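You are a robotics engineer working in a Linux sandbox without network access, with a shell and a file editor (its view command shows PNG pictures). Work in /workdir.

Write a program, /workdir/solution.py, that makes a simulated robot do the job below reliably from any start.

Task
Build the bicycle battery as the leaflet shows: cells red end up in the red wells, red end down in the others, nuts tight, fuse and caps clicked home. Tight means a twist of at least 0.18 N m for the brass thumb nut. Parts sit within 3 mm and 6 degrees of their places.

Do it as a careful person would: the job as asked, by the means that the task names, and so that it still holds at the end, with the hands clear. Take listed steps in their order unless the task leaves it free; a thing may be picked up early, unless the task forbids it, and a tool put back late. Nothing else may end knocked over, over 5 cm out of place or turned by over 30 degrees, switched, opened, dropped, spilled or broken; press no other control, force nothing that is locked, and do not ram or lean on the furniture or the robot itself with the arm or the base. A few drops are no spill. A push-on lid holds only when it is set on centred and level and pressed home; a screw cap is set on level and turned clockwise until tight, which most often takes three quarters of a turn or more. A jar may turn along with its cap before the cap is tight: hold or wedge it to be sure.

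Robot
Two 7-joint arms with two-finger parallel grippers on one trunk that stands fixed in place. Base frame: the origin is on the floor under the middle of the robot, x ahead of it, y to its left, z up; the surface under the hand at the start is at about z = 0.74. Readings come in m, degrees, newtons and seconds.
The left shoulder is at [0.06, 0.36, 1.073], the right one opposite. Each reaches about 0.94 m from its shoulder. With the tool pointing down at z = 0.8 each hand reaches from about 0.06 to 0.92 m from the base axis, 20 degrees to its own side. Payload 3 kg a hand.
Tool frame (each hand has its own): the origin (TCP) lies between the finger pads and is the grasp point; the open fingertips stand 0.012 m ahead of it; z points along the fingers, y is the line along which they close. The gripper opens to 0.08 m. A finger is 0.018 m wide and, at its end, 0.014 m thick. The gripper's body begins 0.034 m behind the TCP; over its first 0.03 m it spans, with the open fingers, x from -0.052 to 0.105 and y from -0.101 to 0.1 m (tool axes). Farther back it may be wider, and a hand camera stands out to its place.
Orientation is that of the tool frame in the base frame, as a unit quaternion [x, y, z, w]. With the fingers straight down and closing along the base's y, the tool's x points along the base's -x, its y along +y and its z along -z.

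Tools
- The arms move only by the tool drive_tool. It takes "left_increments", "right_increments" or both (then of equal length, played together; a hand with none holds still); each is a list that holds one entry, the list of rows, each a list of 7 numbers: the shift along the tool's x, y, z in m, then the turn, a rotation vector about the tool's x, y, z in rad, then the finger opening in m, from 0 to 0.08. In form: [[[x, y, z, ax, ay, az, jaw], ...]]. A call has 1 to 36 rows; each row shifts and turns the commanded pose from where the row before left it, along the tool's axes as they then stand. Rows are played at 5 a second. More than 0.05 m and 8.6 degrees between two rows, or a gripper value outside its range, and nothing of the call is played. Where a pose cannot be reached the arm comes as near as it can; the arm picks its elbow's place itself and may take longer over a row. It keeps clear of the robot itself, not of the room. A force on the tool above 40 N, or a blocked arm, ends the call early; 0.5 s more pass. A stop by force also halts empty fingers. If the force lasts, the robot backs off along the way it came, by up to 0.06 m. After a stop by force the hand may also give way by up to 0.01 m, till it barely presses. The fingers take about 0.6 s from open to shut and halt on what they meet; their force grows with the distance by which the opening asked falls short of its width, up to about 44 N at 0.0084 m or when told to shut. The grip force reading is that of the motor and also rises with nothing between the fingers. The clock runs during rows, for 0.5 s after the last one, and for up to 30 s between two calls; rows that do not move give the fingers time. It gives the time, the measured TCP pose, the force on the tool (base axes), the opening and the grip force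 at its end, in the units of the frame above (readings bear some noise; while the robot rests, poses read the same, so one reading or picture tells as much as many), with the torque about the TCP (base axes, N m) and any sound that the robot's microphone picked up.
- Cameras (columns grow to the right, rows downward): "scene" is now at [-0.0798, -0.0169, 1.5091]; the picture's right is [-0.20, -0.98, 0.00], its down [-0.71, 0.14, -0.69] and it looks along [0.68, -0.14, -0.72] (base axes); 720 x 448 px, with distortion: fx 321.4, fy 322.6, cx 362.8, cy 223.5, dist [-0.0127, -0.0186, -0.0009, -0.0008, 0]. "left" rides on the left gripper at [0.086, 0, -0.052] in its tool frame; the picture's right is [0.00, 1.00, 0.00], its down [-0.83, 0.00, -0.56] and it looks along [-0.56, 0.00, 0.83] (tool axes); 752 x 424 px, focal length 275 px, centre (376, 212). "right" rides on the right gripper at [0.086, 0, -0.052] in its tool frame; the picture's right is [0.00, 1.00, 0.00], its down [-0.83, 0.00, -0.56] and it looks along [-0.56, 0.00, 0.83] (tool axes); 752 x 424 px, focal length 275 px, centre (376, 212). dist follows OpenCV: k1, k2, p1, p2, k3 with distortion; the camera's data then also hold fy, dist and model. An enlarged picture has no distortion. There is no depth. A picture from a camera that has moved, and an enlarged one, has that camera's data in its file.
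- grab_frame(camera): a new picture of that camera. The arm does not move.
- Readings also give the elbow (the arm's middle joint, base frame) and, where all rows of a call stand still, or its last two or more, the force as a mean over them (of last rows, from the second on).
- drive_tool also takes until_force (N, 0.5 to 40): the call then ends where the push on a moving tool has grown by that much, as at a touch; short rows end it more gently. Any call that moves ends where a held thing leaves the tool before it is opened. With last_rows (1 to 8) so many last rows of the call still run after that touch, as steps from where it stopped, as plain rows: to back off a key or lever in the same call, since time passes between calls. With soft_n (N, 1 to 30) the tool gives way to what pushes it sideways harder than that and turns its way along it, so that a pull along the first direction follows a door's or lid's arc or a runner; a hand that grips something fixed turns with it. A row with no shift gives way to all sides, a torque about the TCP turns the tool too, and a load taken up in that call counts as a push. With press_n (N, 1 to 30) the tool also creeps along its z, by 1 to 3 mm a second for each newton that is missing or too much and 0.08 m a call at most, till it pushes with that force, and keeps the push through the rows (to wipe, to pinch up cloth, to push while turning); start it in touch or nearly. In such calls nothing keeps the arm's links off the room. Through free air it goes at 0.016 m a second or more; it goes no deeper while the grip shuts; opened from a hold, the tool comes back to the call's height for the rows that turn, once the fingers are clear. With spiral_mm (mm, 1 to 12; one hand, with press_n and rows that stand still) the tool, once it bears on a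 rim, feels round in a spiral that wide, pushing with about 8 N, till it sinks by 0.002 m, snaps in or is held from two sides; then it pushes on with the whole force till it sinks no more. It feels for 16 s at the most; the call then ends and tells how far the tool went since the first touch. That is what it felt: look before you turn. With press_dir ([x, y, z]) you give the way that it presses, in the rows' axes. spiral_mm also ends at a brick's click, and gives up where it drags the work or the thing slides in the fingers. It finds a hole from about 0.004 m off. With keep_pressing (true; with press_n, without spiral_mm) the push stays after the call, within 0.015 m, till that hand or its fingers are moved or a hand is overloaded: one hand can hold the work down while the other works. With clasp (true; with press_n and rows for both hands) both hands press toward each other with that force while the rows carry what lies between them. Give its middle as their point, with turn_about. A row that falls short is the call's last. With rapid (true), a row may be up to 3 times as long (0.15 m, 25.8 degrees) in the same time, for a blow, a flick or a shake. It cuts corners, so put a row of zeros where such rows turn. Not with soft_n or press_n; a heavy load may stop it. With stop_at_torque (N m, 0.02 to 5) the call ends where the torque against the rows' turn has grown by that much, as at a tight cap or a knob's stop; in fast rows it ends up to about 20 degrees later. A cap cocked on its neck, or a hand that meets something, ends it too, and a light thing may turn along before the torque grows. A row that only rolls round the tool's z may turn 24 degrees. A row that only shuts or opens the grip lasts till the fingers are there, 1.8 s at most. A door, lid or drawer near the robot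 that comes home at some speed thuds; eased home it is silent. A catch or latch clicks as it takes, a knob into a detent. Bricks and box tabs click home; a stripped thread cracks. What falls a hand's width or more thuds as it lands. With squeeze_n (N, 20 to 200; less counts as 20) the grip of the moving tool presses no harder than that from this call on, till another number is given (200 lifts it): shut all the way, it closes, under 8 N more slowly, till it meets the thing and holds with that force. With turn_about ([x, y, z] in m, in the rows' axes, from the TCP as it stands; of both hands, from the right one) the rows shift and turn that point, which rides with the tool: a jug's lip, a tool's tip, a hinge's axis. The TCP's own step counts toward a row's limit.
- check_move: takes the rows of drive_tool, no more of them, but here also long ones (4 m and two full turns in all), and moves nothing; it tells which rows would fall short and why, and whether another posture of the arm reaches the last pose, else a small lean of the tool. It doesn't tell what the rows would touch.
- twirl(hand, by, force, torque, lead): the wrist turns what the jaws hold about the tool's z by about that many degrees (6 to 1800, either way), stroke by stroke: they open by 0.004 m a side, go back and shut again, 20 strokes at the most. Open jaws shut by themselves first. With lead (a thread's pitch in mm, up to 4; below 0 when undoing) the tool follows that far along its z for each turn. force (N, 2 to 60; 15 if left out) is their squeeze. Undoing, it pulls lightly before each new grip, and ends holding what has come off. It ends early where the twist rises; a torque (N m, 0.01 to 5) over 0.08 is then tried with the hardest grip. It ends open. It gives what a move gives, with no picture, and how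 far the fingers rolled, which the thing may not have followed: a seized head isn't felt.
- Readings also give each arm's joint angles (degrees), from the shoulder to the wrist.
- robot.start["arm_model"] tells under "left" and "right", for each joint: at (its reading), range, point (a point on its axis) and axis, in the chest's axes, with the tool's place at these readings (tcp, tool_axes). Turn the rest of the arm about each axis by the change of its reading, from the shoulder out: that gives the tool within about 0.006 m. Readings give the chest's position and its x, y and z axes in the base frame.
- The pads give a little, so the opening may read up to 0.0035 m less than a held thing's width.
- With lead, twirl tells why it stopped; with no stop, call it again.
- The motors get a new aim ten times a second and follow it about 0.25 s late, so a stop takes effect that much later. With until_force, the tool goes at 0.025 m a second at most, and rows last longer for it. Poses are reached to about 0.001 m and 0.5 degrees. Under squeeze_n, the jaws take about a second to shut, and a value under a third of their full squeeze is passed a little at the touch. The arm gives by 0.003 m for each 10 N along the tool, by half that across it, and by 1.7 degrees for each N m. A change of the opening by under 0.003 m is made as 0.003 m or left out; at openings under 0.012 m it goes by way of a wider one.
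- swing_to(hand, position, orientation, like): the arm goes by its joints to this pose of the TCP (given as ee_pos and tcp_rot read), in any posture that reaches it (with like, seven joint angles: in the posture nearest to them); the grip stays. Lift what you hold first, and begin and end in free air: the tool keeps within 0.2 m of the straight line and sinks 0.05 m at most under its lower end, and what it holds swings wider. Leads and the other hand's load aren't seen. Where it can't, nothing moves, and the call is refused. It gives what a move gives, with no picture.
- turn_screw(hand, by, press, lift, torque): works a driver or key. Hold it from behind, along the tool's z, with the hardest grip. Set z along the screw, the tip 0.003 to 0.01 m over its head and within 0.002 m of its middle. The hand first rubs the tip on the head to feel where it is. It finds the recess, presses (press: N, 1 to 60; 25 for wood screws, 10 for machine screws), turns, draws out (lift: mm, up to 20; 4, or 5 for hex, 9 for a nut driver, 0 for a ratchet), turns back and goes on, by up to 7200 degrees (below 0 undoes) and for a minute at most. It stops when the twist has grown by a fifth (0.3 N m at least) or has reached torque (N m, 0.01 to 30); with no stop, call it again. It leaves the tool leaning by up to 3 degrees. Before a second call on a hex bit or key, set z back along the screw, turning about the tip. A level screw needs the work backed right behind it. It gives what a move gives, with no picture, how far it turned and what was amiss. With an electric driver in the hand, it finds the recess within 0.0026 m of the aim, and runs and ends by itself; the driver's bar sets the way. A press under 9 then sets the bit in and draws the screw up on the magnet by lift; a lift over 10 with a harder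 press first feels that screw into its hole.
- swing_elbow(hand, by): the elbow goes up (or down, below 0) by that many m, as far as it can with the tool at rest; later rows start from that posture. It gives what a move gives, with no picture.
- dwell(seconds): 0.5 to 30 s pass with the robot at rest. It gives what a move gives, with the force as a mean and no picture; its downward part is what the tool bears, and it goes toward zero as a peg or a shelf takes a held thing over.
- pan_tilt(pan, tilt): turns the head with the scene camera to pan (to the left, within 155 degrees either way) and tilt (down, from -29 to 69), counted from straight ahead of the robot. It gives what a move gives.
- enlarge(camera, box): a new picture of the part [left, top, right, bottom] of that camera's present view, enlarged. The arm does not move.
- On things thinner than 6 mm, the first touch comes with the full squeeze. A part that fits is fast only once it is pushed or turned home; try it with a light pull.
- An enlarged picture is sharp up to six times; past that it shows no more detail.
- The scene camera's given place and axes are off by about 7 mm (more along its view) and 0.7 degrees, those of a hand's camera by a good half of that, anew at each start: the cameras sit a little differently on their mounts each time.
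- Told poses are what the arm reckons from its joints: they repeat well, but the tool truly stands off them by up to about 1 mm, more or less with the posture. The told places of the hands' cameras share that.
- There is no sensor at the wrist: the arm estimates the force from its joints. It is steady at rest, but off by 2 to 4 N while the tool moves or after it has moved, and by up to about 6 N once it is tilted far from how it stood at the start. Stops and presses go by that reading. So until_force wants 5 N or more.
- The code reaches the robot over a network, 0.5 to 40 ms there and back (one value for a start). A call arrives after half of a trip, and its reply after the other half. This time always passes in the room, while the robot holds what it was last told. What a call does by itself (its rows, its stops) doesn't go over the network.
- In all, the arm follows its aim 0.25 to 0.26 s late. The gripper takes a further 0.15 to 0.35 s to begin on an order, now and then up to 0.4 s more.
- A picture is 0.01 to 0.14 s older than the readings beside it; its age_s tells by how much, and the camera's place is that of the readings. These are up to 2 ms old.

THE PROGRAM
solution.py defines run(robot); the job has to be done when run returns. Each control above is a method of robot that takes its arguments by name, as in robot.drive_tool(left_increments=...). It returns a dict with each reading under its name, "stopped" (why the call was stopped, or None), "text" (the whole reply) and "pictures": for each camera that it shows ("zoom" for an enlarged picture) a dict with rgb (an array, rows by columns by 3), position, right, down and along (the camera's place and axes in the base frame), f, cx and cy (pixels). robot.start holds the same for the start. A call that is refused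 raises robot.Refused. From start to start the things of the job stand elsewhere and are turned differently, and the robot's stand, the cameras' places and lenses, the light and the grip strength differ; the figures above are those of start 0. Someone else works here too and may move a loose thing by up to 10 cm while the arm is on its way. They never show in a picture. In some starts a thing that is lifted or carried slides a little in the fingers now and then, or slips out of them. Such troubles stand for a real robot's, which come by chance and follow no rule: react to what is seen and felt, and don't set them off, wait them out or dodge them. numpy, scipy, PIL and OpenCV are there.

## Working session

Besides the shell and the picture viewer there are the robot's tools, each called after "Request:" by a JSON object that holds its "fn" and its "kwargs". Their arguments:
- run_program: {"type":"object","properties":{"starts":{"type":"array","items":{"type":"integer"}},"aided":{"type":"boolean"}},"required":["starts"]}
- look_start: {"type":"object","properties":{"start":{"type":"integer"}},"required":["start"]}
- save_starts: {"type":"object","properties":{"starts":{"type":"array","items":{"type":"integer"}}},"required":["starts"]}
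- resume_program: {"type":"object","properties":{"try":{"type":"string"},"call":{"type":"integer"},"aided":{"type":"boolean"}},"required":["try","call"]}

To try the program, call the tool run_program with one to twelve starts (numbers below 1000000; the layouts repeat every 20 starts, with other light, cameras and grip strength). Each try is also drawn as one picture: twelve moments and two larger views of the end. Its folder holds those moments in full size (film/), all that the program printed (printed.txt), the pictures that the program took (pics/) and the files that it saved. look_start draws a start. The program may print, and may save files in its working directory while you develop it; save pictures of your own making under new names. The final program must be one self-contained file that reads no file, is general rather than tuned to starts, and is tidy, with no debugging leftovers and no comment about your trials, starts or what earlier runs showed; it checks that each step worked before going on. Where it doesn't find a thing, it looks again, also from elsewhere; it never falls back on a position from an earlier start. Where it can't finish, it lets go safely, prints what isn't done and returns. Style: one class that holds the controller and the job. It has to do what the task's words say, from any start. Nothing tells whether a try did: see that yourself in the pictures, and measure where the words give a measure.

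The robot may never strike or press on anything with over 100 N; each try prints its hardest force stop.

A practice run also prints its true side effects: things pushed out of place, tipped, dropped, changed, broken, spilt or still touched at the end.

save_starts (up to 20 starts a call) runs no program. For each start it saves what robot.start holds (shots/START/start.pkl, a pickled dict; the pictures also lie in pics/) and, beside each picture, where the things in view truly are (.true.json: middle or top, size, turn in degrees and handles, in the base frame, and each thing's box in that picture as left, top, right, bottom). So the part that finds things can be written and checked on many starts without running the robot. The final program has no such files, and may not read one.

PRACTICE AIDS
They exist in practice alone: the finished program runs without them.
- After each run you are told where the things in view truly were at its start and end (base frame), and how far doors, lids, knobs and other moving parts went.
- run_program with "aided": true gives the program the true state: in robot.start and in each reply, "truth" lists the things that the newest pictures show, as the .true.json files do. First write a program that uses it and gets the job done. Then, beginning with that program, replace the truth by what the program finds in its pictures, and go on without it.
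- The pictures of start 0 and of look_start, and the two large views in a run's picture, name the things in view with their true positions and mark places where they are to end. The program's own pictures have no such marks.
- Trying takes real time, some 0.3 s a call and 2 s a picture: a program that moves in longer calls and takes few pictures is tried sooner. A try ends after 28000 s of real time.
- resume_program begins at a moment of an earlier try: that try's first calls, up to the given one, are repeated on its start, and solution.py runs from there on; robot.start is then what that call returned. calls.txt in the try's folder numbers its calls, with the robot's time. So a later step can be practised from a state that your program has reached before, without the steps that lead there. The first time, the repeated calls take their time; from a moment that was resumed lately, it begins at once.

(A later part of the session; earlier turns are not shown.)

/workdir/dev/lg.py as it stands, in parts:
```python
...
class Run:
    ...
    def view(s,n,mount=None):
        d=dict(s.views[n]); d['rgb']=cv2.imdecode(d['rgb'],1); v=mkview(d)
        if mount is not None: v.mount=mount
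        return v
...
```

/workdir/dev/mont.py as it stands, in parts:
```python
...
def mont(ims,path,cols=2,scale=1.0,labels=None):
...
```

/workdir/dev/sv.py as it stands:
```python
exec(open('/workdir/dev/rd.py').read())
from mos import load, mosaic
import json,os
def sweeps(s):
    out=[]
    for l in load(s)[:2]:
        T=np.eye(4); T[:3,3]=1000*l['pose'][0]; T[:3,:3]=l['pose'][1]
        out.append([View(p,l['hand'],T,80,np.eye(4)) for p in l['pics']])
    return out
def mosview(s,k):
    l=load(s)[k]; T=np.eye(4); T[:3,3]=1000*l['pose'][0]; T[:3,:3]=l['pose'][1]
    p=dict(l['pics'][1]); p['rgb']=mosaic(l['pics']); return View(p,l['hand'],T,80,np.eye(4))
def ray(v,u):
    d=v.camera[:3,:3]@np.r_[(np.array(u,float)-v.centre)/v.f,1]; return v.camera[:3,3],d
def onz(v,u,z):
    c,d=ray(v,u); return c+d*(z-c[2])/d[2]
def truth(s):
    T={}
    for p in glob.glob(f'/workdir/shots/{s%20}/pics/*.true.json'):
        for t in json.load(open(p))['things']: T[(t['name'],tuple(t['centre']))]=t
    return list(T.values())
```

```bash
cd /workdir; sed -n 300,600p src/e_job.py
```

```text
            points = hand_points(min(grip.width + handling.play, 80))
            lifts = np.array([terrain.lift([tool for _, tool in tools], points, margin) for margin in MARGINS])
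            costs = np.array(list(MARGINS.values()))[:, None] + 2 * (lifts - floor) / (most_lift + 2)
            costs[lifts > floor + most_lift] = np.inf
            options += [(index, Way(cost.min() + grip.cost, frame, tool, lift[cost.argmin()]))
                        for (frame, tool), cost, lift in zip(tools, costs.T, lifts.T) if cost.min() < np.inf]
        for hand, arm in self.arm.items() if options else []:
            tools = [raised(way.tool, lift) for _, way in options for lift in (way.lift, 965 - way.tool[2, 3])]
            rooms = arm.solve(tools)[1].reshape(-1, 2).min(1)
            for (index, way), room in zip(options, rooms):
                cost = (way.cost + max(0, 25 - room) / 4 + abs(arm.heading(way.tool) - arm.bearing(way.tool)) / 60
                        + 10 * sum(one == hand and norm(twist(inv(tool) @ way.tool)[[0, 1, 3, 4, 5]]) < 20
                                   for one, tool in self.balked))
                if room > 6 and ((hand, index) not in best or cost < best[hand, index].cost):
                    best[hand, index] = way._replace(cost=cost)
        return best

    def ways_at(self, frame, holds, terrain, seating):
        kind = self.todo[0][0]
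        return self.ways(kind, [frame @ turn for turn in symmetries(kind)], holds, terrain, seating)

    def seat_costs(self):
        """For each hand and grip, what it costs to put the next part on a seat."""
        terrain, costs = self.terrain(), {}
        for kind, seat in self.seats():
            for key, way in self.ways_at(self.base @ seat, grips(kind), terrain, True).items():
                costs[key] = min(costs.get(key, np.inf), way.cost)
        return costs

    def rests(self):
        """Poses in which the next part can be left on a free place of the table."""
        kind = self.todo[0][0]
        room = CELL * cv2.distanceTransform(np.uint8(self.free & (self.terrain().height <= TABLE)), cv2.DIST_L2, 5)
        places = MAP_CORNER + CELL * np.mgrid[:MAP_SIZE[0], :MAP_SIZE[1]].transpose(1, 2, 0)
        size = max(math.hypot(SHAPE[kind][0].half_x, SHAPE[kind][0].half_y), 25)
        merit = np.where(room > size + 12, np.minimum(room - size, 60), -np.inf)
        merit -= np.linalg.norm(places - (480, 0), axis=2) / 6
        lies = [] if kind == "fuse" else [at(yaw=yaw) for yaw in range(0, 180, 180 if SHAPE[kind][0].round else 45)]
        if kind in ("fuse", "red cell", "blue cell"):
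            lies += [at(yaw=yaw) @ sideways(kind) for yaw in range(0, 360, 45)]
        frames = []
        while merit.max() > -np.inf and len(frames) < 4 * len(lies):
            place = places[np.unravel_index(merit.argmax(), MAP_SIZE)]
            frames += [at(*place, TABLE) @ lie for lie in lies]
            merit[np.linalg.norm(places - place, axis=2) < 110] = -np.inf
        return frames

    def relays(self, costs):
        """Each rest with the cost of going on from it. Lowers the grips' costs by going over rests."""
        terrain, frames = self.terrain(), self.rests()
        ways = [self.ways_at(frame, grips(self.todo[0][0]), terrain, False) for frame in frames]
        for _ in range(3):
            onward = [min((way.cost + costs.get(key, np.inf) + 15 for key, way in one.items()), default=np.inf)
                      for one in ways]
            for one, cost in zip(ways, onward):
                for key, way in one.items():
                    costs[key] = min(costs.get(key, np.inf), way.cost + cost)
        return frames, onward

    def load_way(self, frames, seating):
        """The best way to bring the load into one of these poses, or None."""
        hand, kind, held, width = self.load
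        return self.ways(kind, frames, [Grip(inv(held), width, 0)], self.terrain(), seating).get((hand, 0))

    # --------------------------------------------------------------------------- taking a part

    def take(self):
        kind, onward = self.todo[0][0], self.seat_costs()
        holds = grips(kind)
        picks = [(thing, key, way) for thing in self.loose()
                 for key, way in self.ways_at(thing.pose, holds, self.terrain(thing), False).items()]
        if not any(key in onward for _, key, _ in picks):
            self.relays(onward)
        totals = [way.cost + onward.get(key, np.inf) + 3 * (key[0] not in self.out) for _, key, way in picks]
        if min(totals, default=np.inf) == np.inf:
            raise Trouble("no hand can take it")
        thing, (hand, index), way = picks[np.argmin(totals)]
        thing.pose, grip = way.frame, holds[index]
        self.travel(hand, way.tool, jaw=grip.width + HANDLING[kind].play)
        views = []
        for height in (25, 0):
            views.append(self.close_up(hand, thing.body, rim=6 if views else 14))
            found = thing.locate(views, self.bodies(thing), reach=6 if height else 2)
            if found.support < 0.45:
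                self.doubts.append((kind, thing.middle))
                raise Trouble("it is not where it was seen")
            thing.pose = found.pose
            way = self.ways(kind, [thing.pose], [grip], self.terrain(thing), False).get((hand, 0))
            if way is None:
                return
            tool = raised(way.tool, way.lift)
            over = raised(tool, self.tcp(hand)[2, 3] - tool[2, 3])
            if height:
                self.move(hand, over, raised(tool, height), step=15)
            else:
                self.move(hand, over, tool, step=5, until_force=7)
        if self.tcp(hand)[2, 3] > tool[2, 3] + 2:
            self.balked.append((hand, tool))
            raise Trouble("the fingers met something")
        self.grasp(hand, thing, grip)

    def grasp(self, hand, thing, grip):
        """Shuts the jaws on a part and measures how it sits in them, while it still stands."""
        self.set_jaw(hand, 0, squeeze_n=HANDLING[thing.kind].squeeze)
        if not 0.7 * grip.width - 1 < self.opening(hand) < grip.width + 3:
            self.balked.append((hand, self.tcp(hand)))
            self.set_jaw(hand, grip.width + HANDLING[thing.kind].play)
            raise Trouble("the jaws didn't take it")
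        view = self.close_up(hand, thing.body)
        tilt = 3 if thing.spread is ASKEW else 0.3
        found = fit([view], thing.shape, thing.pose, (2, 2, tilt, tilt, tilt, 4), 3, self.bodies(thing))
        self.things.remove(thing)
        self.load = Load(hand, thing.kind, inv(view.tcp) @ found.pose, self.opening(hand))
        self.rise(hand)
        self.put()

    def check_load(self):
        if self.load and self.opening(self.load.hand) < self.load.width - 4:
            self.load = None
            raise Trouble("it slipped out of the fingers")

    def measure_load(self, view):
        """Follows the load if it has slid in the fingers. Tells whether its pose is known."""
        shape, guess = SHAPE[self.load.kind], view.tcp @ self.load.pose
        best = Fit(guess, 0.0, 0)
        for slide, turn in product((0, 5), (0, 8, -8, 18, -18)):
            if best.support < 0.65:
                slid = view.tcp @ pose((0, 0, slide), (0, turn, 0)) @ self.load.pose
                found = fit([view], shape, slid, (2, 0.3, 2, 0.5, 3, 0.5), 3, axes=view.tcp)
                best = max(best, found, key=lambda f: f.support)
        if best.support > 0.4 and np.abs(corners(best.pose, shape) - corners(guess, shape)).max() > 0.8:
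            self.load = self.load._replace(pose=inv(view.tcp) @ best.pose)
        return best.support > 0.4

    # -------------------------------------------------------------------------- putting it down

    def put(self):
        kind = self.load.kind
        ways = [(self.load_way([self.base @ step[1] @ turn for turn in symmetries(kind)], True), step)
                for step in self.seats()]
        ways = [(way, step) for way, step in ways if way]
        if ways:
            self.insert(*min(ways, key=lambda pair: pair[0].cost))
        else:
            self.set_down(*self.relays(self.seat_costs()))

    def set_down(self, frames, onward=None):
        """Leaves the load on the table in the handiest of these poses."""
        hand, kind = self.load[:2]
        ways = [self.load_way([frame @ turn for turn in symmetries(kind)], False) for frame in frames]
        totals = [way.cost + cost if way else np.inf for way, cost in zip(ways, onward or [0] * len(ways))]
        if min(totals, default=np.inf) == np.inf:
            raise Trouble("there is no place for it")
        way = ways[np.argmin(totals)]
        self.travel(hand, way.tool)
        self.move(hand, raised(way.tool, way.lift + 15), step=15)
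        self.move(hand, raised(way.tool, way.lift + 4), raised(way.tool, way.lift - 1), step=3, until_force=6)
        self.check_load()
        self.things.append(Thing(kind, way.frame))
        self.let_go()
        self.rise(hand)

    def let_go(self):
        load, self.load = self.load, None
        if load:
            self.set_jaw(load.hand, load.width + HANDLING[load.kind].play)

    def peek(self, hand, tool, aside):
        """Goes to where the camera sees the battery past the load."""
        tools = [self.aloft(hand, self.base @ at(y=e * aside) @ inv(self.base) @ tool) for e in ENDS]
        lifts = self.terrain().lift(tools, self.bulk(hand), 10)
        tools = [raised(tool, lift) for tool, lift in zip(tools, lifts)]
        self.travel(hand, tools[np.argmax(np.minimum(self.arm[hand].solve(tools)[1], 40) - lifts / 4)])
        return self.close_up(hand, (self.base, self.battery()), (self.tcp(hand) @ self.load.pose, SHAPE[self.load.kind]))

    def insert(self, way, step):
        hand, kind = self.load[:2]
        handling, target = HANDLING[kind], inv(self.base) @ way.frame
        view = self.peek(hand, way.tool, handling.aside)
        if not self.measure_load(view):
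            self.set_down(self.rests())
            raise Trouble("it sits oddly in the fingers")
        way = self.load_way([self.locate_battery(view, kind) @ target], True)
        if way is None:
            return
        self.travel(hand, way.tool)
        self.move(hand, raised(way.tool, handling.entry + 4), step=15)
        self.settle(hand, raised(way.tool, handling.entry + 4))
        self.heard, end = "", way.lift or -2.5
        heights = [handling.entry + 2 - 2 * i for i in range(5)] + [end + 4, end + 2]
        heights = sorted({height for height in heights if end < height < handling.entry + 3} | {end}, reverse=True)
        self.move(hand, *[raised(way.tool, height) for height in heights], step=5, until_force=handling.push)
        self.check_load()
        height = self.tcp(hand)[2, 3] - way.tool[2, 3]
        if height > max(way.lift + 2, handling.stands):
            self.rise(hand)
            print(f"{kind}: it didn't go in")
            return
        if kind == "nut":
            self.screw_down(hand)
        self.let_go()
        self.confirm(hand, step)

    def confirm(self, hand, step):
        """Presses a part home where it needs that, and ticks its step off if it then sits right."""
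        kind, seat = step
        self.rise(hand)
        if kind in SITS_ON and not self.clicked():
            self.press(hand, step)
        height = self.height_over_seat(hand, step)
        if height is not None and height > 2 and kind not in ("nut", "spacer"):
            self.press(hand, step)
            height = self.height_over_seat(hand, step)
        if height is None or height > 2.5:
            raise Trouble("it doesn't sit on its seat")
        self.todo = [other for other in self.todo if other is not step]
        self.built.append(step)

    def height_over_seat(self, hand, step):
        """How far a part stands over its seat; None if it is not there."""
        kind, seat = step
        view = self.close_up(hand, (self.base @ seat, SHAPE[kind]), rim=20)
        others = [body for body in self.bodies()]
        fits = [fit([view], SHAPE[kind], raised(self.base @ seat, up), (0.6, 0.6, 3, 0.5, 0.5, 0.5), 2.5, others)
                for up in (0, HANDLING[kind].entry / 2)]
        best = max(fits, key=lambda f: f.support)
        return (best.pose - self.base @ seat)[2, 3] if best.support > 0.35 else None

    def press(self, hand, step):
        """Pushes a part down with the shut fingers."""
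        kind, seat = step
        top = max(prism.high for prism in SHAPE[kind] if prism.x == 0)
        frames = [self.base @ seat @ at(yaw=yaw) for yaw in range(0, 360, 15 if kind == "cap" else 180)]
        ways = self.ways(kind, frames, [Grip(at(z=top + 12) @ downward(), -HANDLING[kind].play, 0)], self.terrain(), True)
        if not ways:
            raise Trouble("no hand can press it")
        hand = hand if (hand, 0) in ways else next(iter(ways))[0]
        tool = ways[hand, 0].tool
        self.travel(hand, tool, jaw=0)
        self.move(hand, raised(tool, min(HANDLING[kind].entry, 20) + 3), step=10)
        self.move(hand, raised(tool, -12), step=1.5, until_force=27)
        self.jaw[hand] = 40.0
        self.rise(hand)

    def search_seats(self):
        raise Trouble("it is not found")

    def roll(self, hand, centre, end, step, **options):
        """Rolls the upright tool over a point to a heading."""
        start = self.arm[hand].heading(self.tcp(hand))
        headings = np.linspace(start, end, math.ceil(abs(end - start) / step) + 1)
        return self.play(hand, [at(*centre) @ downward(heading) for heading in [*headings, end]], **options)

    def screw_down(self, hand):
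        """Turns the held nut down its stud, stroke by stroke, till it is tight."""
        arm, centre = self.arm[hand], self.tcp(hand)[:3, 3]
        middle = arm.heading(at(*centre, arm.bearing(self.tcp(hand)) + 45))
        first, last = middle + 143, middle - 143
        for stroke in range(10):
            centre[2] = max(self.tcp(hand)[2, 3] - 1.2, 868)
            done = self.roll(hand, centre, last, 12, stop_at_torque=0.25)
            if not done:
                break
            centre[2] = self.tcp(hand)[2, 3]
            load = self.load
            self.let_go()
            self.roll(hand, centre, first, 23.9)
            self.set_jaw(hand, 0)
            self.load = load


def run(robot):
    Job(robot).run()
```

```bash
cd /workdir; chmod +x dev/br; dev/br 016 | cut -c1-260; ls runs/016_start0
```

```text
== /workdir/runs/016_start0/printed.txt
[11s c14] identify 13s missing {} base (array([ 642.01, -194.14]), -105.0)
     SWING C0:91(4.4) C1:91(0.0) C2:88(0.0) C3:90(0.0) C4:85(0.0) C5:96(0.0) C6:96(0.0) C7:89(1.6) C8:89(0.0) C9:87(0.0) C10:94(0.0) C11:90(0.0) C12:87(0.0) C13:85(0.0)
[60s c37] identify 12s missing {} base (array([ 638.03, -196.81]), -105.1)
[60s c37] calibrated {'left': array([ 0.66,  0.83,  1.22,  0.41, -0.34,  0.09]), 'right': array([-3.36, -3.35, -3.21,  0.2 ,  0.39,  0.2 ])}
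     T14:84(1.7) T15:80(0.1) <l sl0> G16:67(0.2) <in 2.3> M17:93(0.8) L18:93(0.3) L19:93(0.1) STOP[insert z=823.8]
red cell: it didn't go in
[114s c65] DONE red cell 1  <in 1.9> M20:64(2.4) M21:53(0.5) M22:34(2.4) M23:46(2.1) M24:16(0.4) M25:95(1.2) L26:92(0.2) L27:92(0.0) H28:93(z1.0) H29:65(z2.2)
[143s c85] DONE red cell 2  T30:85(1.4) T31:82(0.1) <l sl0> G32:69(0.3) <in 13.9> M33:83(1.0) L34:94(0.0) L35:96(0.1) H36:95(z0.4) H37:51(z0.5)
[176s c106] DONE red cell 3  T38:83(1.6) T39:77(0.4) <r sl1> G40:59(0.4) <in 14.5> M41:95(1.4) L42:91(1.4) L43:92(0.0) H44:93(z1.0) H45:53(z-0.3)
[201s c124] DONE red cell 4  T46:82(1.9) T47:72(0.1) <r sl20> G48:70(0.4) <in 16.9> M49:85(1.2) L50:82(0.2) L51:85(0.1) <in 11.9> M52:90(0.3) L53:89(0.2) L54:91(0.1) H55:97(z0.7) H56:52(z-1.7)
[235s c148] DONE red cell 5  T57:82(2.0) T58:58(0.1) <r sl20> G59:61(1.1) <in 16.4> M60:88(2.5) L61:88(0.5) L62:87(0.0) <in 13.8> M63:84(0.8) L64:85(0.3) L65:89(0.1) SWING H66:90(z1.2) H67:58(z-1.9)
[263s c168] DONE blue cell 6  T68:86(1.5) T69:83(1.0) <r sl0> G70:73(0.3) <in 13.5> M71:97(1.0) L72:91(0.1) L73:93(0.0) H74:95(z0.1) H75:49(z-0.6)
[289s c188] DONE blue cell 7  T76:84(1.7) T77:84(0.5) <r sl0> G78:78(0.1) <in 13.9> M79:95(0.6) L80:83(0.3) L81:80(0.0) H82:100(z0.8) H83:59(z-3.3)
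[323s c209] DONE blue cell 8  SWING T84:86(1.2) T85:88(0.2) <l sl0> G86:95(0.6) <in 14.1> M87:97(1.1) L88:93(1.3) L89:95(0.1) H90:96(z-0.1) H91:41(z0.2)
[356s c233] DONE blue cell 9  T92:84(0.7) T93:81(0.1) <l sl20> G94:62(0.7) <in 16.8> SWING M95:87(2.3) L96:88(0.4) L97:83(0.1) <in 15.4> M98:86(0.3) L99:84(0.2) L100:82(0.2) H101:97(z0.3) H102:42(z2.2)
[404s c260] DONE blue cell 10  SWING T103:91(2.0) T104:88(0.5) <r sl20> G105:82(0.5) <in 16.9> SWING M106:67(0.9) L107:85(1.6) L108:87(0.1) SWING H109:98(z0.7) H110:63(z-6.4)
[434s c280] DONE spacer 11  T111:98(1.6) T112:95(0.8) <r sl0> G113:96(0.9) <in 21.7> M114:96(0.2) L115:82(0.2) L116:90(0.1) H117:98(z1.4) H118:21(z1.8)
[457s c296] DONE spacer 12  T119:98(0.9) T120:94(0.7) <r sl0> G121:100(0.6) <in 21.2> M122:97(0.2) L123:86(0.4) L124:82(0.1) H125:96(z0.6) H126:11(z-0.1)
[481s c312] DONE holder 13  T127:85(0.8) T128:83(0.6) <r sl9> G129:92(0.7) <in 6.1> M130:96(1.3) L131:81(0.5) L132:91(0.2) H133:96(z0.4) H134:23(z1.0)
[508s c332] DONE board 14  T135:100(0.4) T136:99(0.2) <r sl0> G137:94(0.5) <in 0.0> M138:97(0.6) L139:85(0.5) L140:86(0.1) STOP[insert z=839.7] H141:99(z0.4) H142:23(z-1.9)
     T143:82(1.1) T144:72(0.4) STOP[take z=761.6]
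fuse: the fingers met something
     SWING
[540s c354] identify 5s missing {'cover': 1} base (array([ 638.37, -197.86]), -105.0)
     ['right hand out of reach, approached as far as the arm can: row 3  STOP[travel z=1254.2]
fuse: the right arm didn't get there
[560s c369] identify 6s missing {} base (array([ 638.78, -197.59]), -105.1)
     T145:84(0.9) T146:77(1.1) <r sl20> G147:41(1.7)
[580s c377] SET DOWN fuse
     T148:95(4.7) T149:68(0.5) <l sl45> G150:92(0.3) <in 3.9> M151:89(0.9) L152:93(1.2) L153:97(0.1) SWING
fuse: it didn't go in
     <in 2.6> M154:97(2.2) L155:56(0.3) L156:31(0.2) SWING STOP[press z=862.8] H157:0(z0.0) H158:0(z0.0)
fuse: it doesn't sit on its seat
     SWING
[675s c432] identify 5s missing {'fuse': 1} base (array([ 638.4 , -197.22]), -104.9)
     ['right hand out of reach, approached as far as the arm can: row 3  STOP[travel z=1253.5]
fuse: the right arm didn't get there
[695s c447] identify 6s missing {'fuse': 1} base (array([ 638.43, -197.37]), -105.0)
     ['right hand out of reach, approached as far as the arm can: row 3  STOP[travel z=1253.9]
fuse: the right arm didn't get there
     SWING
[717s c464] identify 5s missing {'fuse': 1} base (array([ 638.3 , -197.25]), -104.9)
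     ['right hand out of reach, approached as far as the arm can: row 3  STOP[travel z=1252.2]
fuse: the right arm didn't get there
[738s c479] identify 6s missing {'fuse': 1} base (array([ 638.31, -197.24]), -104.9)
     ['right hand out of reach, approached as far as the arm can: row 3  STOP[travel z=1254.0]
fuse: the right arm didn't get there
[757s c494] identify 4s missing {'leaflet': 1, 'fuse': 1} base (array([ 638.51, -197.24]), -104.8)
     ['right hand out of reach, approached as far as the arm can: row 3  STOP[travel z=1253.2]
fuse: the right arm didn't get there
[775s c509] identify 4s missing {'fuse': 1} base (array([ 638.3 , -197.12]), -104.9)
     ['right hand out of reach, approached as far as the arm can: row 3  STOP[travel z=1253.3]
fuse: the right arm didn't get there
[793s c524] identify 4s missing {'fuse': 1} base (array([ 638.21, -197.27]), -104.8)
     ['right hand out of reach, approached as far as the arm can: row 3  STOP[travel z=1253.5]
fuse: the right arm didn't get there
Not done: 1 x fuse, 1 x cover, 2 x nut, 2 x cap
[801s c526] END real 852s cpu 110s
calls.txt
film
film.png
log.pkl
pics
printed.txt
solution.py
```

```bash
cd /workdir; awk '/DONE board/{p=1} p' runs/016_start0/printed.txt | cut -c1-260 | head -90
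```

```text
[508s c332] DONE board 14 base [ 638.04 -198.57] -104.9
      fit#143 take v94 s=0.82 n=122 d=[-0.24 -1.03  1.14] r=[ 0.   -0.12 -0.  ]
      fit#144 take v95 s=0.72 n=302 d=[ 0.28  0.43 -0.33] r=[ 0.03 -0.06 -0.01]
      play c337 take right ok=False {'until_force': 7} z=761.6 err=[-0.51  0.06  6.74] rot=[-0.12 -0.23  0.09] F=[-0.8, -0.3, 1.4] T=[0.18, 0.09, -0.05] jaw=30.7 stopped in row 6 (right hand): the force on the tool changed by as much as was asked; the 
fuse: the fingers met something
[531s c341]    swing left [5.6, -48.9, -28.5, 135.9, -21.1, 89.3, 16.6] -> [-36.9, -41.3, 0.1, 137.2, 0.1, 83.8, -6.7]
[540s c354] identify 5s missing {'cover': 1} base (array([ 638.37, -197.86]), -105.0)
      lea52(960,-150) fus99(550,-280) cap97(540,-50) nut94(533,46) nut94(457,54) cap92(555,-103)
      >> ['right hand out of reach, approached as far as the arm can: row 3 (row 3: the arm is stretched; short by 0.015 m and 0.0 degrees)']
      play c355 travel right ok=False {} z=1254.2 err=[-114.92  -24.4     0.49] rot=[-0.14 -0.23  0.08] F=[-0.2, -1.1, -0.2] T=[0.27, 0.18, -0.1] jaw=79.9 None
fuse: the right arm didn't get there
[560s c369] identify 6s missing {} base (array([ 638.78, -197.59]), -105.1)
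      lea52(960,-149) cov78(767,-148) fus99(551,-279) cap97(540,-50) cap95(555,-103) nut94(458,55) nut94(534,46)
      fit#145 take v116 s=0.84 n=153 d=[-0.51 -0.86 -0.86] r=[-0.01  0.32 -0.  ]
      fit#146 take v117 s=0.77 n=341 d=[-0.41 -0.47  1.15] r=[-0.11 -0.71  0.01]
      play c374 take right ok=True {'until_force': 7} z=755.1 err=[0.3  0.29 0.13] rot=[ 0.54 -0.16 -0.04] F=[0.8, 0.4, 1.3] T=[-0.03, 0.17, -0.01] jaw=36.0 None
[576s c374] GRASP fuse right at [ 549.77 -280.77  742.93] tilt 90 slant 20 grip [ 0.  0. 10.] q [-23.  38.  39. 136.  66. -16. -95.]
      play c375 grasp right ok=True {'squeeze_n': 40} z=755.1 err=[0.  0.1 0. ] rot=[ 0. -0. -0.] F=[0.6, 0.4, 1.7] T=[-0.01, 0.17, 0.0] jaw=17.5 None
      fit#147 grasp v118 s=0.41 n=130 d=[-0.14  1.73  0.26] r=[0.16 6.46 0.09]
[580s c377] SET DOWN fuse
      play c380 set_down right ok=True {'until_force': 6} z=754.9 err=[0.3  0.08 0.64] rot=[ 0.11 -0.01  0.24] F=[0.5, 0.6, 1.9] T=[0.1, 0.08, 0.0] jaw=17.5 None
      fit#148 take v119 s=0.95 n=142 d=[2.37 4.7  0.78] r=[ 0.01 15.5   0.  ]
      fit#149 take v120 s=0.68 n=344 d=[ 0.35 -0.36 -0.46] r=[0.02 0.11 0.  ]
      play c388 take left ok=True {'until_force': 7} z=755.1 err=[ 0.25 -0.07  0.25] rot=[ 0.2  -0.06 -0.13] F=[0.6, 1.0, 1.6] T=[0.03, -0.18, 0.07] jaw=30.7 None
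[608s c388] GRASP fuse left at [488.82 249.57 742.92] tilt 90 slant 45 grip [ 0.    0.   17.89] q [-18.  41.  24. 118.  10.  63.  27.]
      play c389 grasp left ok=True {'squeeze_n': 40} z=755.2 err=[0.  0.  0.1] rot=[ 0. -0.  0.] F=[0.6, 1.0, 1.6] T=[0.03, -0.18, 0.06] jaw=17.8 None
      fit#150 grasp v121 s=0.92 n=149 d=[ 0.34 -0.11 -0.18] r=[ 0.07  0.35 -0.  ]
[612s c391] INSERT fuse [0. 0.] cost 1.5 lift 3.9 slant 45 held [-10.31  -0.21   7.27]
      fit#151 measure_load v122 s=0.89 n=63 d=[ 0.17  0.22 -0.88] r=[ 1.98 -0.08  0.02]
      fit#152 locate_battery v122 s=0.93 n=352 d=[-1.    1.16 -0.56] r=[-0.01  0.02  0.05]
      fit#153 locate_battery v122 s=0.97 n=232 d=[-0.06 -0.02 -0.05] r=[-0.01  0.   -0.01]
[620s c395]    swing left [38.3, 37.2, 8.0, 89.4, -65.9, 26.2, 82.2] -> [64.9, 38.9, -25.1, 93.1, -34.9, 14.9, 66.6]
      play c398 insert left ok=True {'until_force': 10} z=852.5 err=[ 0.29 -0.25  3.3 ] rot=[ 0.25 -0.06  0.08] F=[0.1, -1.5, 3.6] T=[0.05, -0.13, 0.19] jaw=17.8 None
fuse: it didn't go in
[627s c399] INSERT fuse [0. 0.] cost 1.2 lift 2.6 slant 43 held [-9.28  0.09  7.49]
      fit#154 measure_load v123 s=0.97 n=64 d=[ 2.23 -0.46 -0.13] r=[ 1.53 -0.    0.02]
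      fit#155 locate_battery v123 s=0.56 n=401 d=[ 0.33 -0.2  -0.08] r=[-0.    0.01  0.17]
      fit#156 locate_battery v123 s=0.31 n=235 d=[ 0.04 -0.24 -0.01] r=[-0.    0.    0.09]
      play c406 insert left ok=True {'until_force': 10} z=852.1 err=[ 1.31 -0.41  2.83] rot=[ 0.13 -0.32 -0.29] F=[4.4, -2.9, 6.5] T=[0.11, -0.28, 0.24] jaw=17.8 None
[647s c411]    swing right [25.1, -58.7, -38.0, 134.5, -32.0, 96.5, 29.0] -> [-36.9, -41.0, 0.2, 137.1, 0.2, 83.6, -6.7]
      play c414 press right ok=False {'until_force': 27} z=862.8 err=[ 2.49 -3.37 16.4 ] rot=[0.66 0.08 0.1 ] F=[-1.5, -0.6, 4.1] T=[-0.04, 0.09, -0.07] jaw=0.0 stopped in row 14 (right hand): the force on the tool changed by as much as was asked; the
      fit#157 height_over_seat v124 s=0.00 n=0 d=[0. 0. 0.] r=[ 0.  0. -0.]
      fit#158 height_over_seat v124 s=0.00 n=0 d=[0. 0. 0.] r=[ 0.  0. -0.]
fuse: it doesn't sit on its seat
[666s c419]    swing left [28.6, -60.2, -39.2, 133.8, -34.0, 97.7, 30.9] -> [-36.9, -40.4, 0.4, 136.6, 0.1, 83.3, -6.9]
[675s c432] identify 5s missing {'fuse': 1} base (array([ 638.4 , -197.22]), -104.9)
      lea52(960,-149) cov77(767,-148) cap98(555,-103) cap97(540,-50) nut95(533,46) nut94(458,54)
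      >> ['right hand out of reach, approached as far as the arm can: row 3 (row 3: the arm is stretched; short by 0.016 m and 0.0 degrees)']
      play c433 travel right ok=False {} z=1253.5 err=[-115.02  -22.9    -0.21] rot=[ 0.06 -0.23 -0.22] F=[-1.3, -1.1, 1.5] T=[0.36, -0.06, 0.03] jaw=79.9 None
fuse: the right arm didn't get there
[695s c447] identify 6s missing {'fuse': 1} base (array([ 638.43, -197.37]), -105.0)
      lea52(960,-150) cov78(767,-148) cap97(540,-50) cap95(555,-103) nut94(458,54) nut94(533,46)
      >> ['right hand out of reach, approached as far as the arm can: row 3 (row 3: the arm is stretched; short by 0.016 m and 0.0 degrees)']
      play c448 travel right ok=False {} z=1253.9 err=[-115.82  -24.9     0.19] rot=[-0.19  0.13  0.31] F=[-0.7, -1.8, 0.8] T=[0.48, 0.08, -0.15] jaw=79.9 None
fuse: the right arm didn't get there
[711s c457]    swing left [-1.9, 32.2, 35.5, 39.6, -4.7, 137.2, 30.5] -> [13.9, 29.5, 3.4, 39.1, 9.0, 137.5, 22.5]
[717s c464] identify 5s missing {'fuse': 1} base (array([ 638.3 , -197.25]), -104.9)
      lea51(960,-149) cov72(767,-148) cap95(540,-50) nut94(458,54) nut94(533,46) cap92(555,-103)
      >> ['right hand out of reach, approached as far as the arm can: row 3 (row 3: the arm is stretched; short by 0.015 m and 0.0 degrees)']
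      play c465 travel right ok=False {} z=1252.2 err=[-114.02  -24.3    -1.51] rot=[ 0.03 -0.12 -0.11] F=[-0.4, -1.5, 0.9] T=[0.35, 0.12, -0.09] jaw=79.9 None
fuse: the right arm didn't get there
[738s c479] identify 6s missing {'fuse': 1} base (array([ 638.31, -197.24]), -104.9)
      lea52(960,-149) cov62(767,-148) cap97(540,-50) nut95(533,46) nut94(458,54) cap92(555,-103)
      >> ['right hand out of reach, approached as far as the arm can: row 3 (row 3: the arm is stretched; short by 0.015 m and 0.0 degrees)']
      play c480 travel right ok=False {} z=1254.0 err=[-114.92  -23.      0.29] rot=[-0.03 -0.34  0.11] F=[-0.3, -1.3, 0.9] T=[0.29, 0.09, -0.14] jaw=79.9 None
fuse: the right arm didn't get there
[757s c494] identify 4s missing {'leaflet': 1, 'fuse': 1} base (array([ 638.51, -197.24]), -104.8)
      cov72(767,-148) cap97(540,-50) cap95(555,-103) nut94(457,55) nut94(533,46)
      >> ['right hand out of reach, approached as far as the arm can: row 3 (row 3: the arm is stretched; short by 0.016 m and 0.0 degrees)']
      play c495 travel right ok=False {} z=1253.2 err=[-115.52  -24.4    -0.51] rot=[-0.17  0.24 -0.28] F=[-0.6, -1.7, 1.2] T=[0.34, -0.06, 0.01] jaw=79.9 None
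fuse: the right arm didn't get there
[775s c509] identify 4s missing {'fuse': 1} base (array([ 638.3 , -197.12]), -104.9)
      lea52(960,-150) cov74(767,-148) cap97(540,-50) cap95(555,-103) nut94(458,54) nut94(533,46)
      >> ['right hand out of reach, approached as far as the arm can: row 3 (row 3: the arm is stretched; short by 0.016 m and 0.0 degrees)']
      play c510 travel right ok=False {} z=1253.3 err=[-115.22  -24.6    -0.41] rot=[-0.17  0.02  0.19] F=[0.2, -1.4, 0.4] T=[0.33, 0.11, -0.05] jaw=79.9 None
fuse: the right arm didn't get there
[793s c524] identify 4s missing {'fuse': 1} base (array([ 638.21, -197.27]), -104.8)
      lea52(960,-150) cov69(767,-148) cap97(540,-50) nut94(457,54) nut94(533,46) cap92(555,-103)
      >> ['right hand out of reach, approached as far as the arm can: row 3 (row 3: the arm is stretched; short by 0.017 m and 0.0 degrees)']
      play c525 travel right ok=False {} z=1253.5 err=[-116.22  -23.6    -0.21] rot=[-0.11  0.24 -0.03] F=[-0.2, -1.3, 1.4] T=[0.41, 0.06, -0.05] jaw=79.9 None
fuse: the right arm didn't get there
Not done: 1 x fuse, 1 x cover, 2 x nut, 2 x cap
[801s c526] END real 852s cpu 110s
```

```bash
cd /workdir; python3 dev/lg.py 016 143 144 146 147 150 151 154 155 v124
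```

```text
(no output)
```

View /workdir/v/a.png

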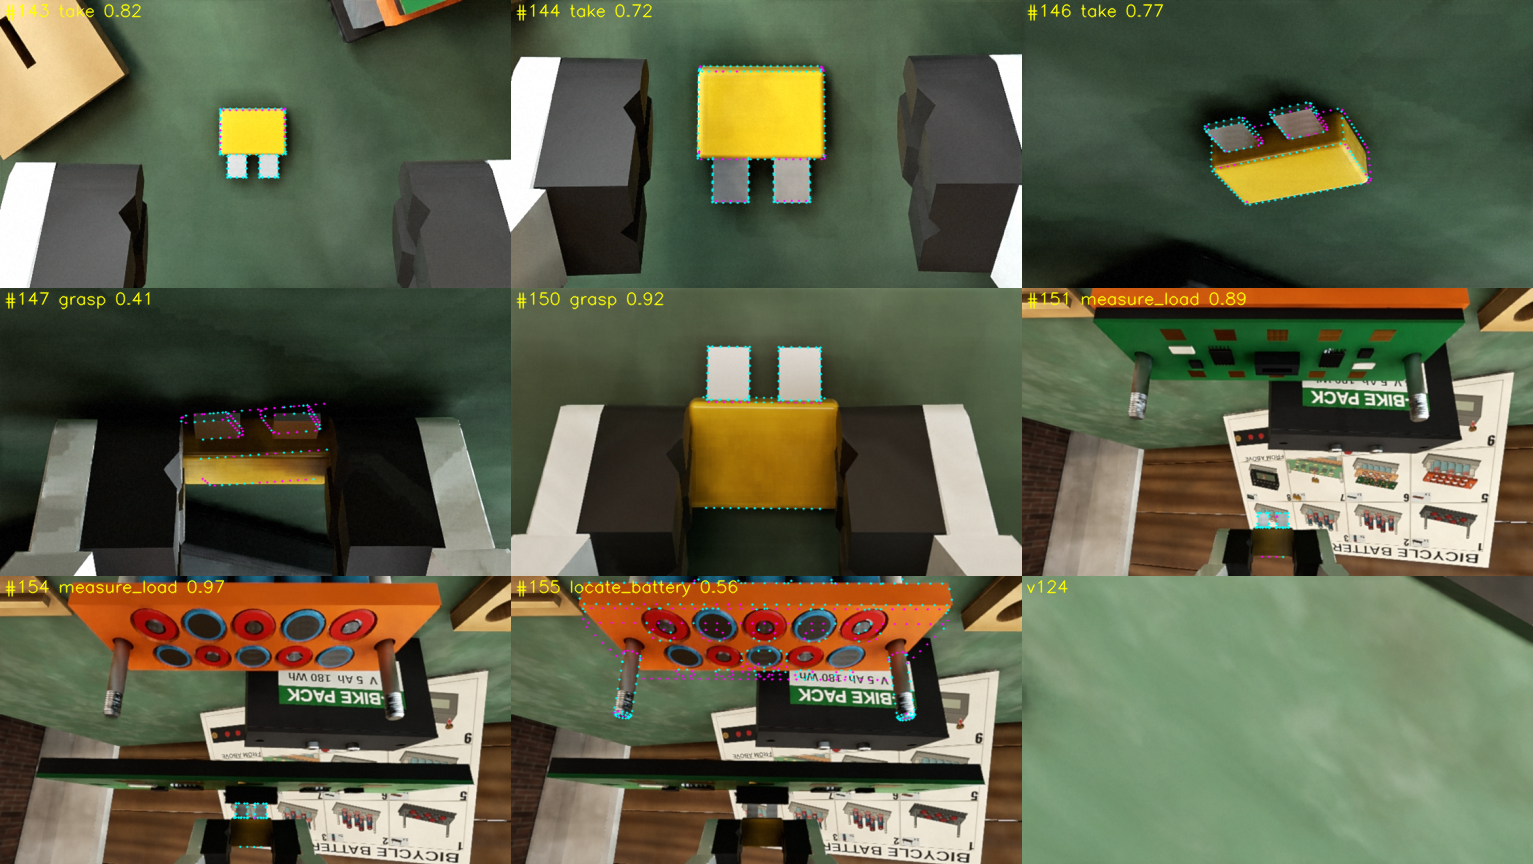

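View /workdir/runs/016_start0/film.png

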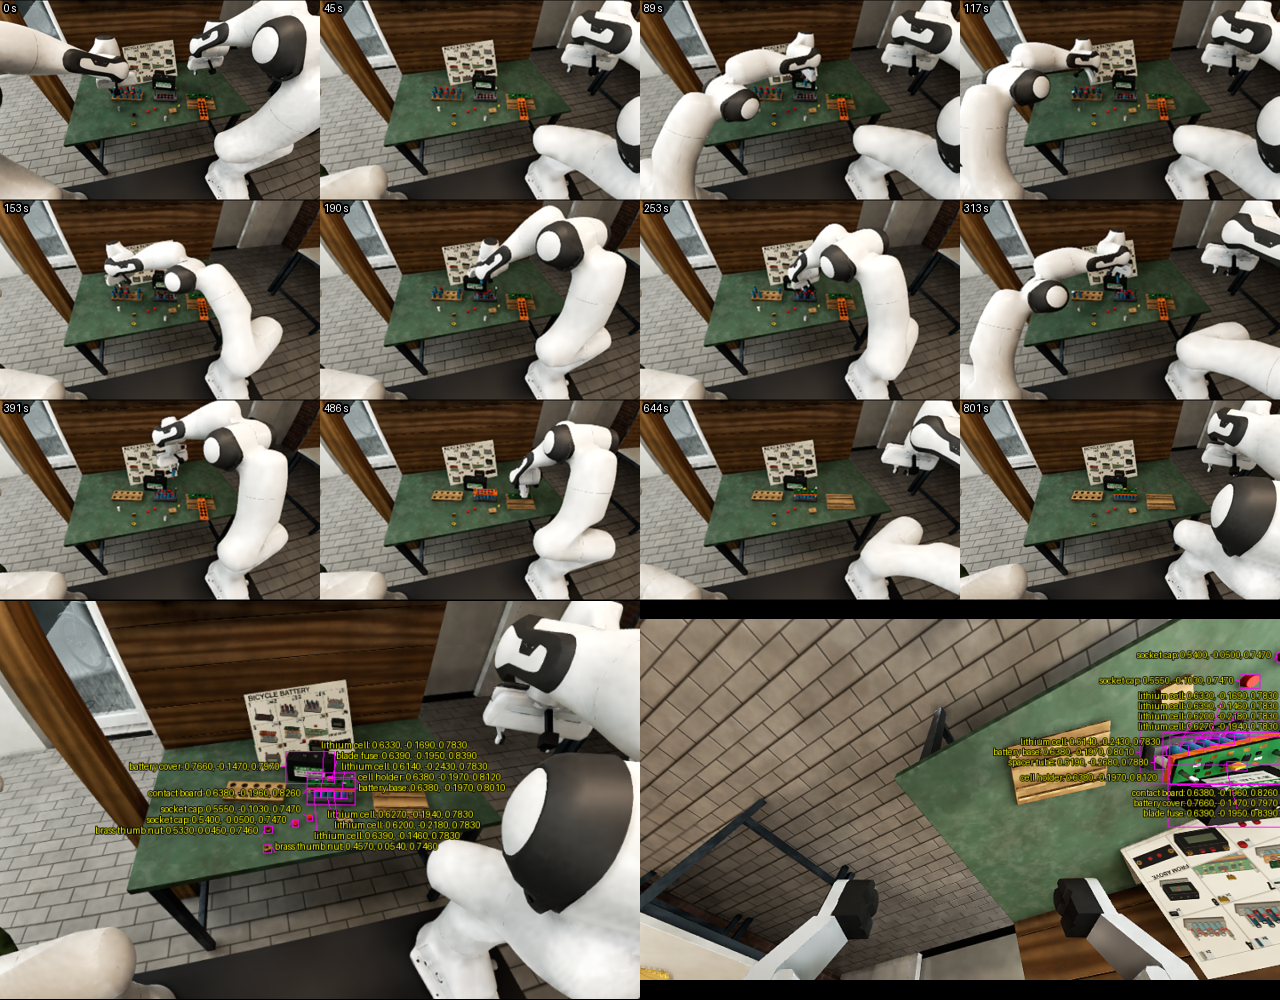

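```bash
cd /workdir; sed -n '392,416p' runs/016_start0/calls.txt | cut -c1-420; cat > /tmp/t.py <<'E'
exec(open('/workdir/dev/lg.py').read())
R=Run('016')
ims=[]
for n in (122,123):
    v=R.view(n); im=u8(v); print(im.shape)
    ims.append(cv2.resize(im[270:424,240:513],None,fx=2.75,fy=2.75,interpolation=cv2.INTER_CUBIC))
mont(ims,'/workdir/v/a.png',cols=2,scale=1,labels=['122','123'])
E
python3 /tmp/t.py; ls runs/016_start0/pics | sed -n '120,130p;240,260p'; cat dev/x3.py | head -60
```

```text
392 616.7 s drive_tool
393 616.8 s enlarge
394 618.1 s drive_tool
395 619.9 s swing_to
396 621.1 s drive_tool
397 622.8 s drive_tool
398 624.9 s drive_tool
399 626.9 s drive_tool
400 628.0 s drive_tool
401 628.0 s enlarge
402 629.3 s drive_tool
403 631.0 s drive_tool
404 632.1 s drive_tool
405 633.2 s drive_tool
406 635.3 s drive_tool
407 636.8 s drive_tool
408 638.9 s drive_tool
409 643.5 s drive_tool
410 644.6 s drive_tool
411 647.1 s swing_to
412 651.2 s drive_tool
413 652.9 s drive_tool
414 656.2 s drive_tool
415 658.5 s drive_tool
416 658.5 s enlarge
(424, 752, 3)
(424, 752, 3)
205_zoom.png
216_zoom.json
216_zoom.png
222_zoom.json
222_zoom.png
224_zoom.json
224_zoom.png
227_zoom.json
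227_zoom.png
230_zoom.json
230_zoom.png
411_zoom.png
413_zoom.json
413_zoom.png
417_zoom.json
417_zoom.png
426_zoom.json
426_zoom.png
428_zoom.json
428_zoom.png
432_zoom.json
432_zoom.png
435_zoom.json
435_zoom.png
443_zoom.json
443_zoom.png
459_zoom.json
459_zoom.png
464_left.json
464_left.png
465_zoom.json
465_zoom.png
def run(robot):
    s=Dev(robot); h='right'; s.mount[h]=M0; base=B0
    s.move('left',at(400,520,1150)@downward(0))
    stud=carry(base,(STUD_X,0,122)); print(stud)
    for x,y in ((0,60),(28,60),(0,95),(-38,0),(-48,0),(40,0),(50,0),(60,0),(70,0),(80,0),(90,0),(100,0),(80,18)):
        T=downward(-30); T[:3,3]=stud-T[:3,:3]@(x,y,0); T[2,3]=862-22
        s.move(h,up(s,h,880),hi(T,880),T,jaw=0,step=20); 
        ok=s.move(h,at(z=-45)@T,step=3,until_force=5); print((x,y),'touch' if not ok else 'free',round(862-s.tcp(h)[2,3],1),s.force(h)); notes(s)
    stack=[]
    for guess,e in ((at(449,-154,740),1),(at(599,142,740),-1)):
        held=pick(s,h,'spacer',guess,at(z=39)@downward(20),(3,3,.3,.1,.1,.01),36)
        W=base@at(e*STUD_X,0,30,105)
        base=peek(s,h,base,stack,held,'spacer',at(z=125)@W@inv(held))
        W=base@at(e*STUD_X,0,30,105)
        s.move(h,at(z=96)@W@inv(held),step=15); s.say('above',h); s.keep('above',s.close_up(h,corners(at(z=85)@W,SHAPE['spacer'])))
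        s.move(h,at(z=23)@W@inv(held),step=5,until_force=6); s.say('in',h); notes(s)
        s.move(h,jaw=26,rest=2); notes(s); s.move(h,up(s,h)); stack.append((W,SHAPE['spacer']))
    s.keep('wide',s.picture(h))
    held=pick(s,h,'holder',at(473,-426,753,-13)@pose(turn=(0,-9,0)),at(z=13.5)@downward(0,8),(3,3,3,3,3,3),70,hover=90)
    base=peek(s,h,base,stack,held,'holder',base@at(0,70,150,180)@inv(held))
    W=base@at(0,0,66,180)
    s.move(h,at(z=80)@W@inv(held),at(z=60)@W@inv(held),step=15); s.say('above',h); s.keep('above',s.picture(h))
    s.move(h,at(z=4)@W@inv(held),step=5,until_force=6); s.say('in',h); notes(s)
    s.move(h,jaw=64,rest=2); notes(s); s.move(h,up(s,h)); stack.append((W,SHAPE['holder'])); s.keep('after',s.picture(h))
    held=pick(s,h,'board',at(593,-454,757,76),at(z=13.5)@downward(0,0),(3,3,3,3,3,3),64,hover=90)
    base=peek(s,h,base,stack,held,'board',base@at(0,70,150,180)@inv(held))
    W=base@at(0,0,78,180)
    s.move(h,at(z=68)@W@inv(held),at(z=48)@W@inv(held),step=15); s.say('above',h); s.keep('above',s.picture(h))
    s.move(h,at(z=2)@W@inv(held),step=5,until_force=6); s.say('in',h); notes(s)
    s.move(h,jaw=60,rest=2); notes(s); s.move(h,up(s,h)); stack.append((W,SHAPE['board'])); s.keep('after',s.picture(h))
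    print(twist(base))
    s.save()
```

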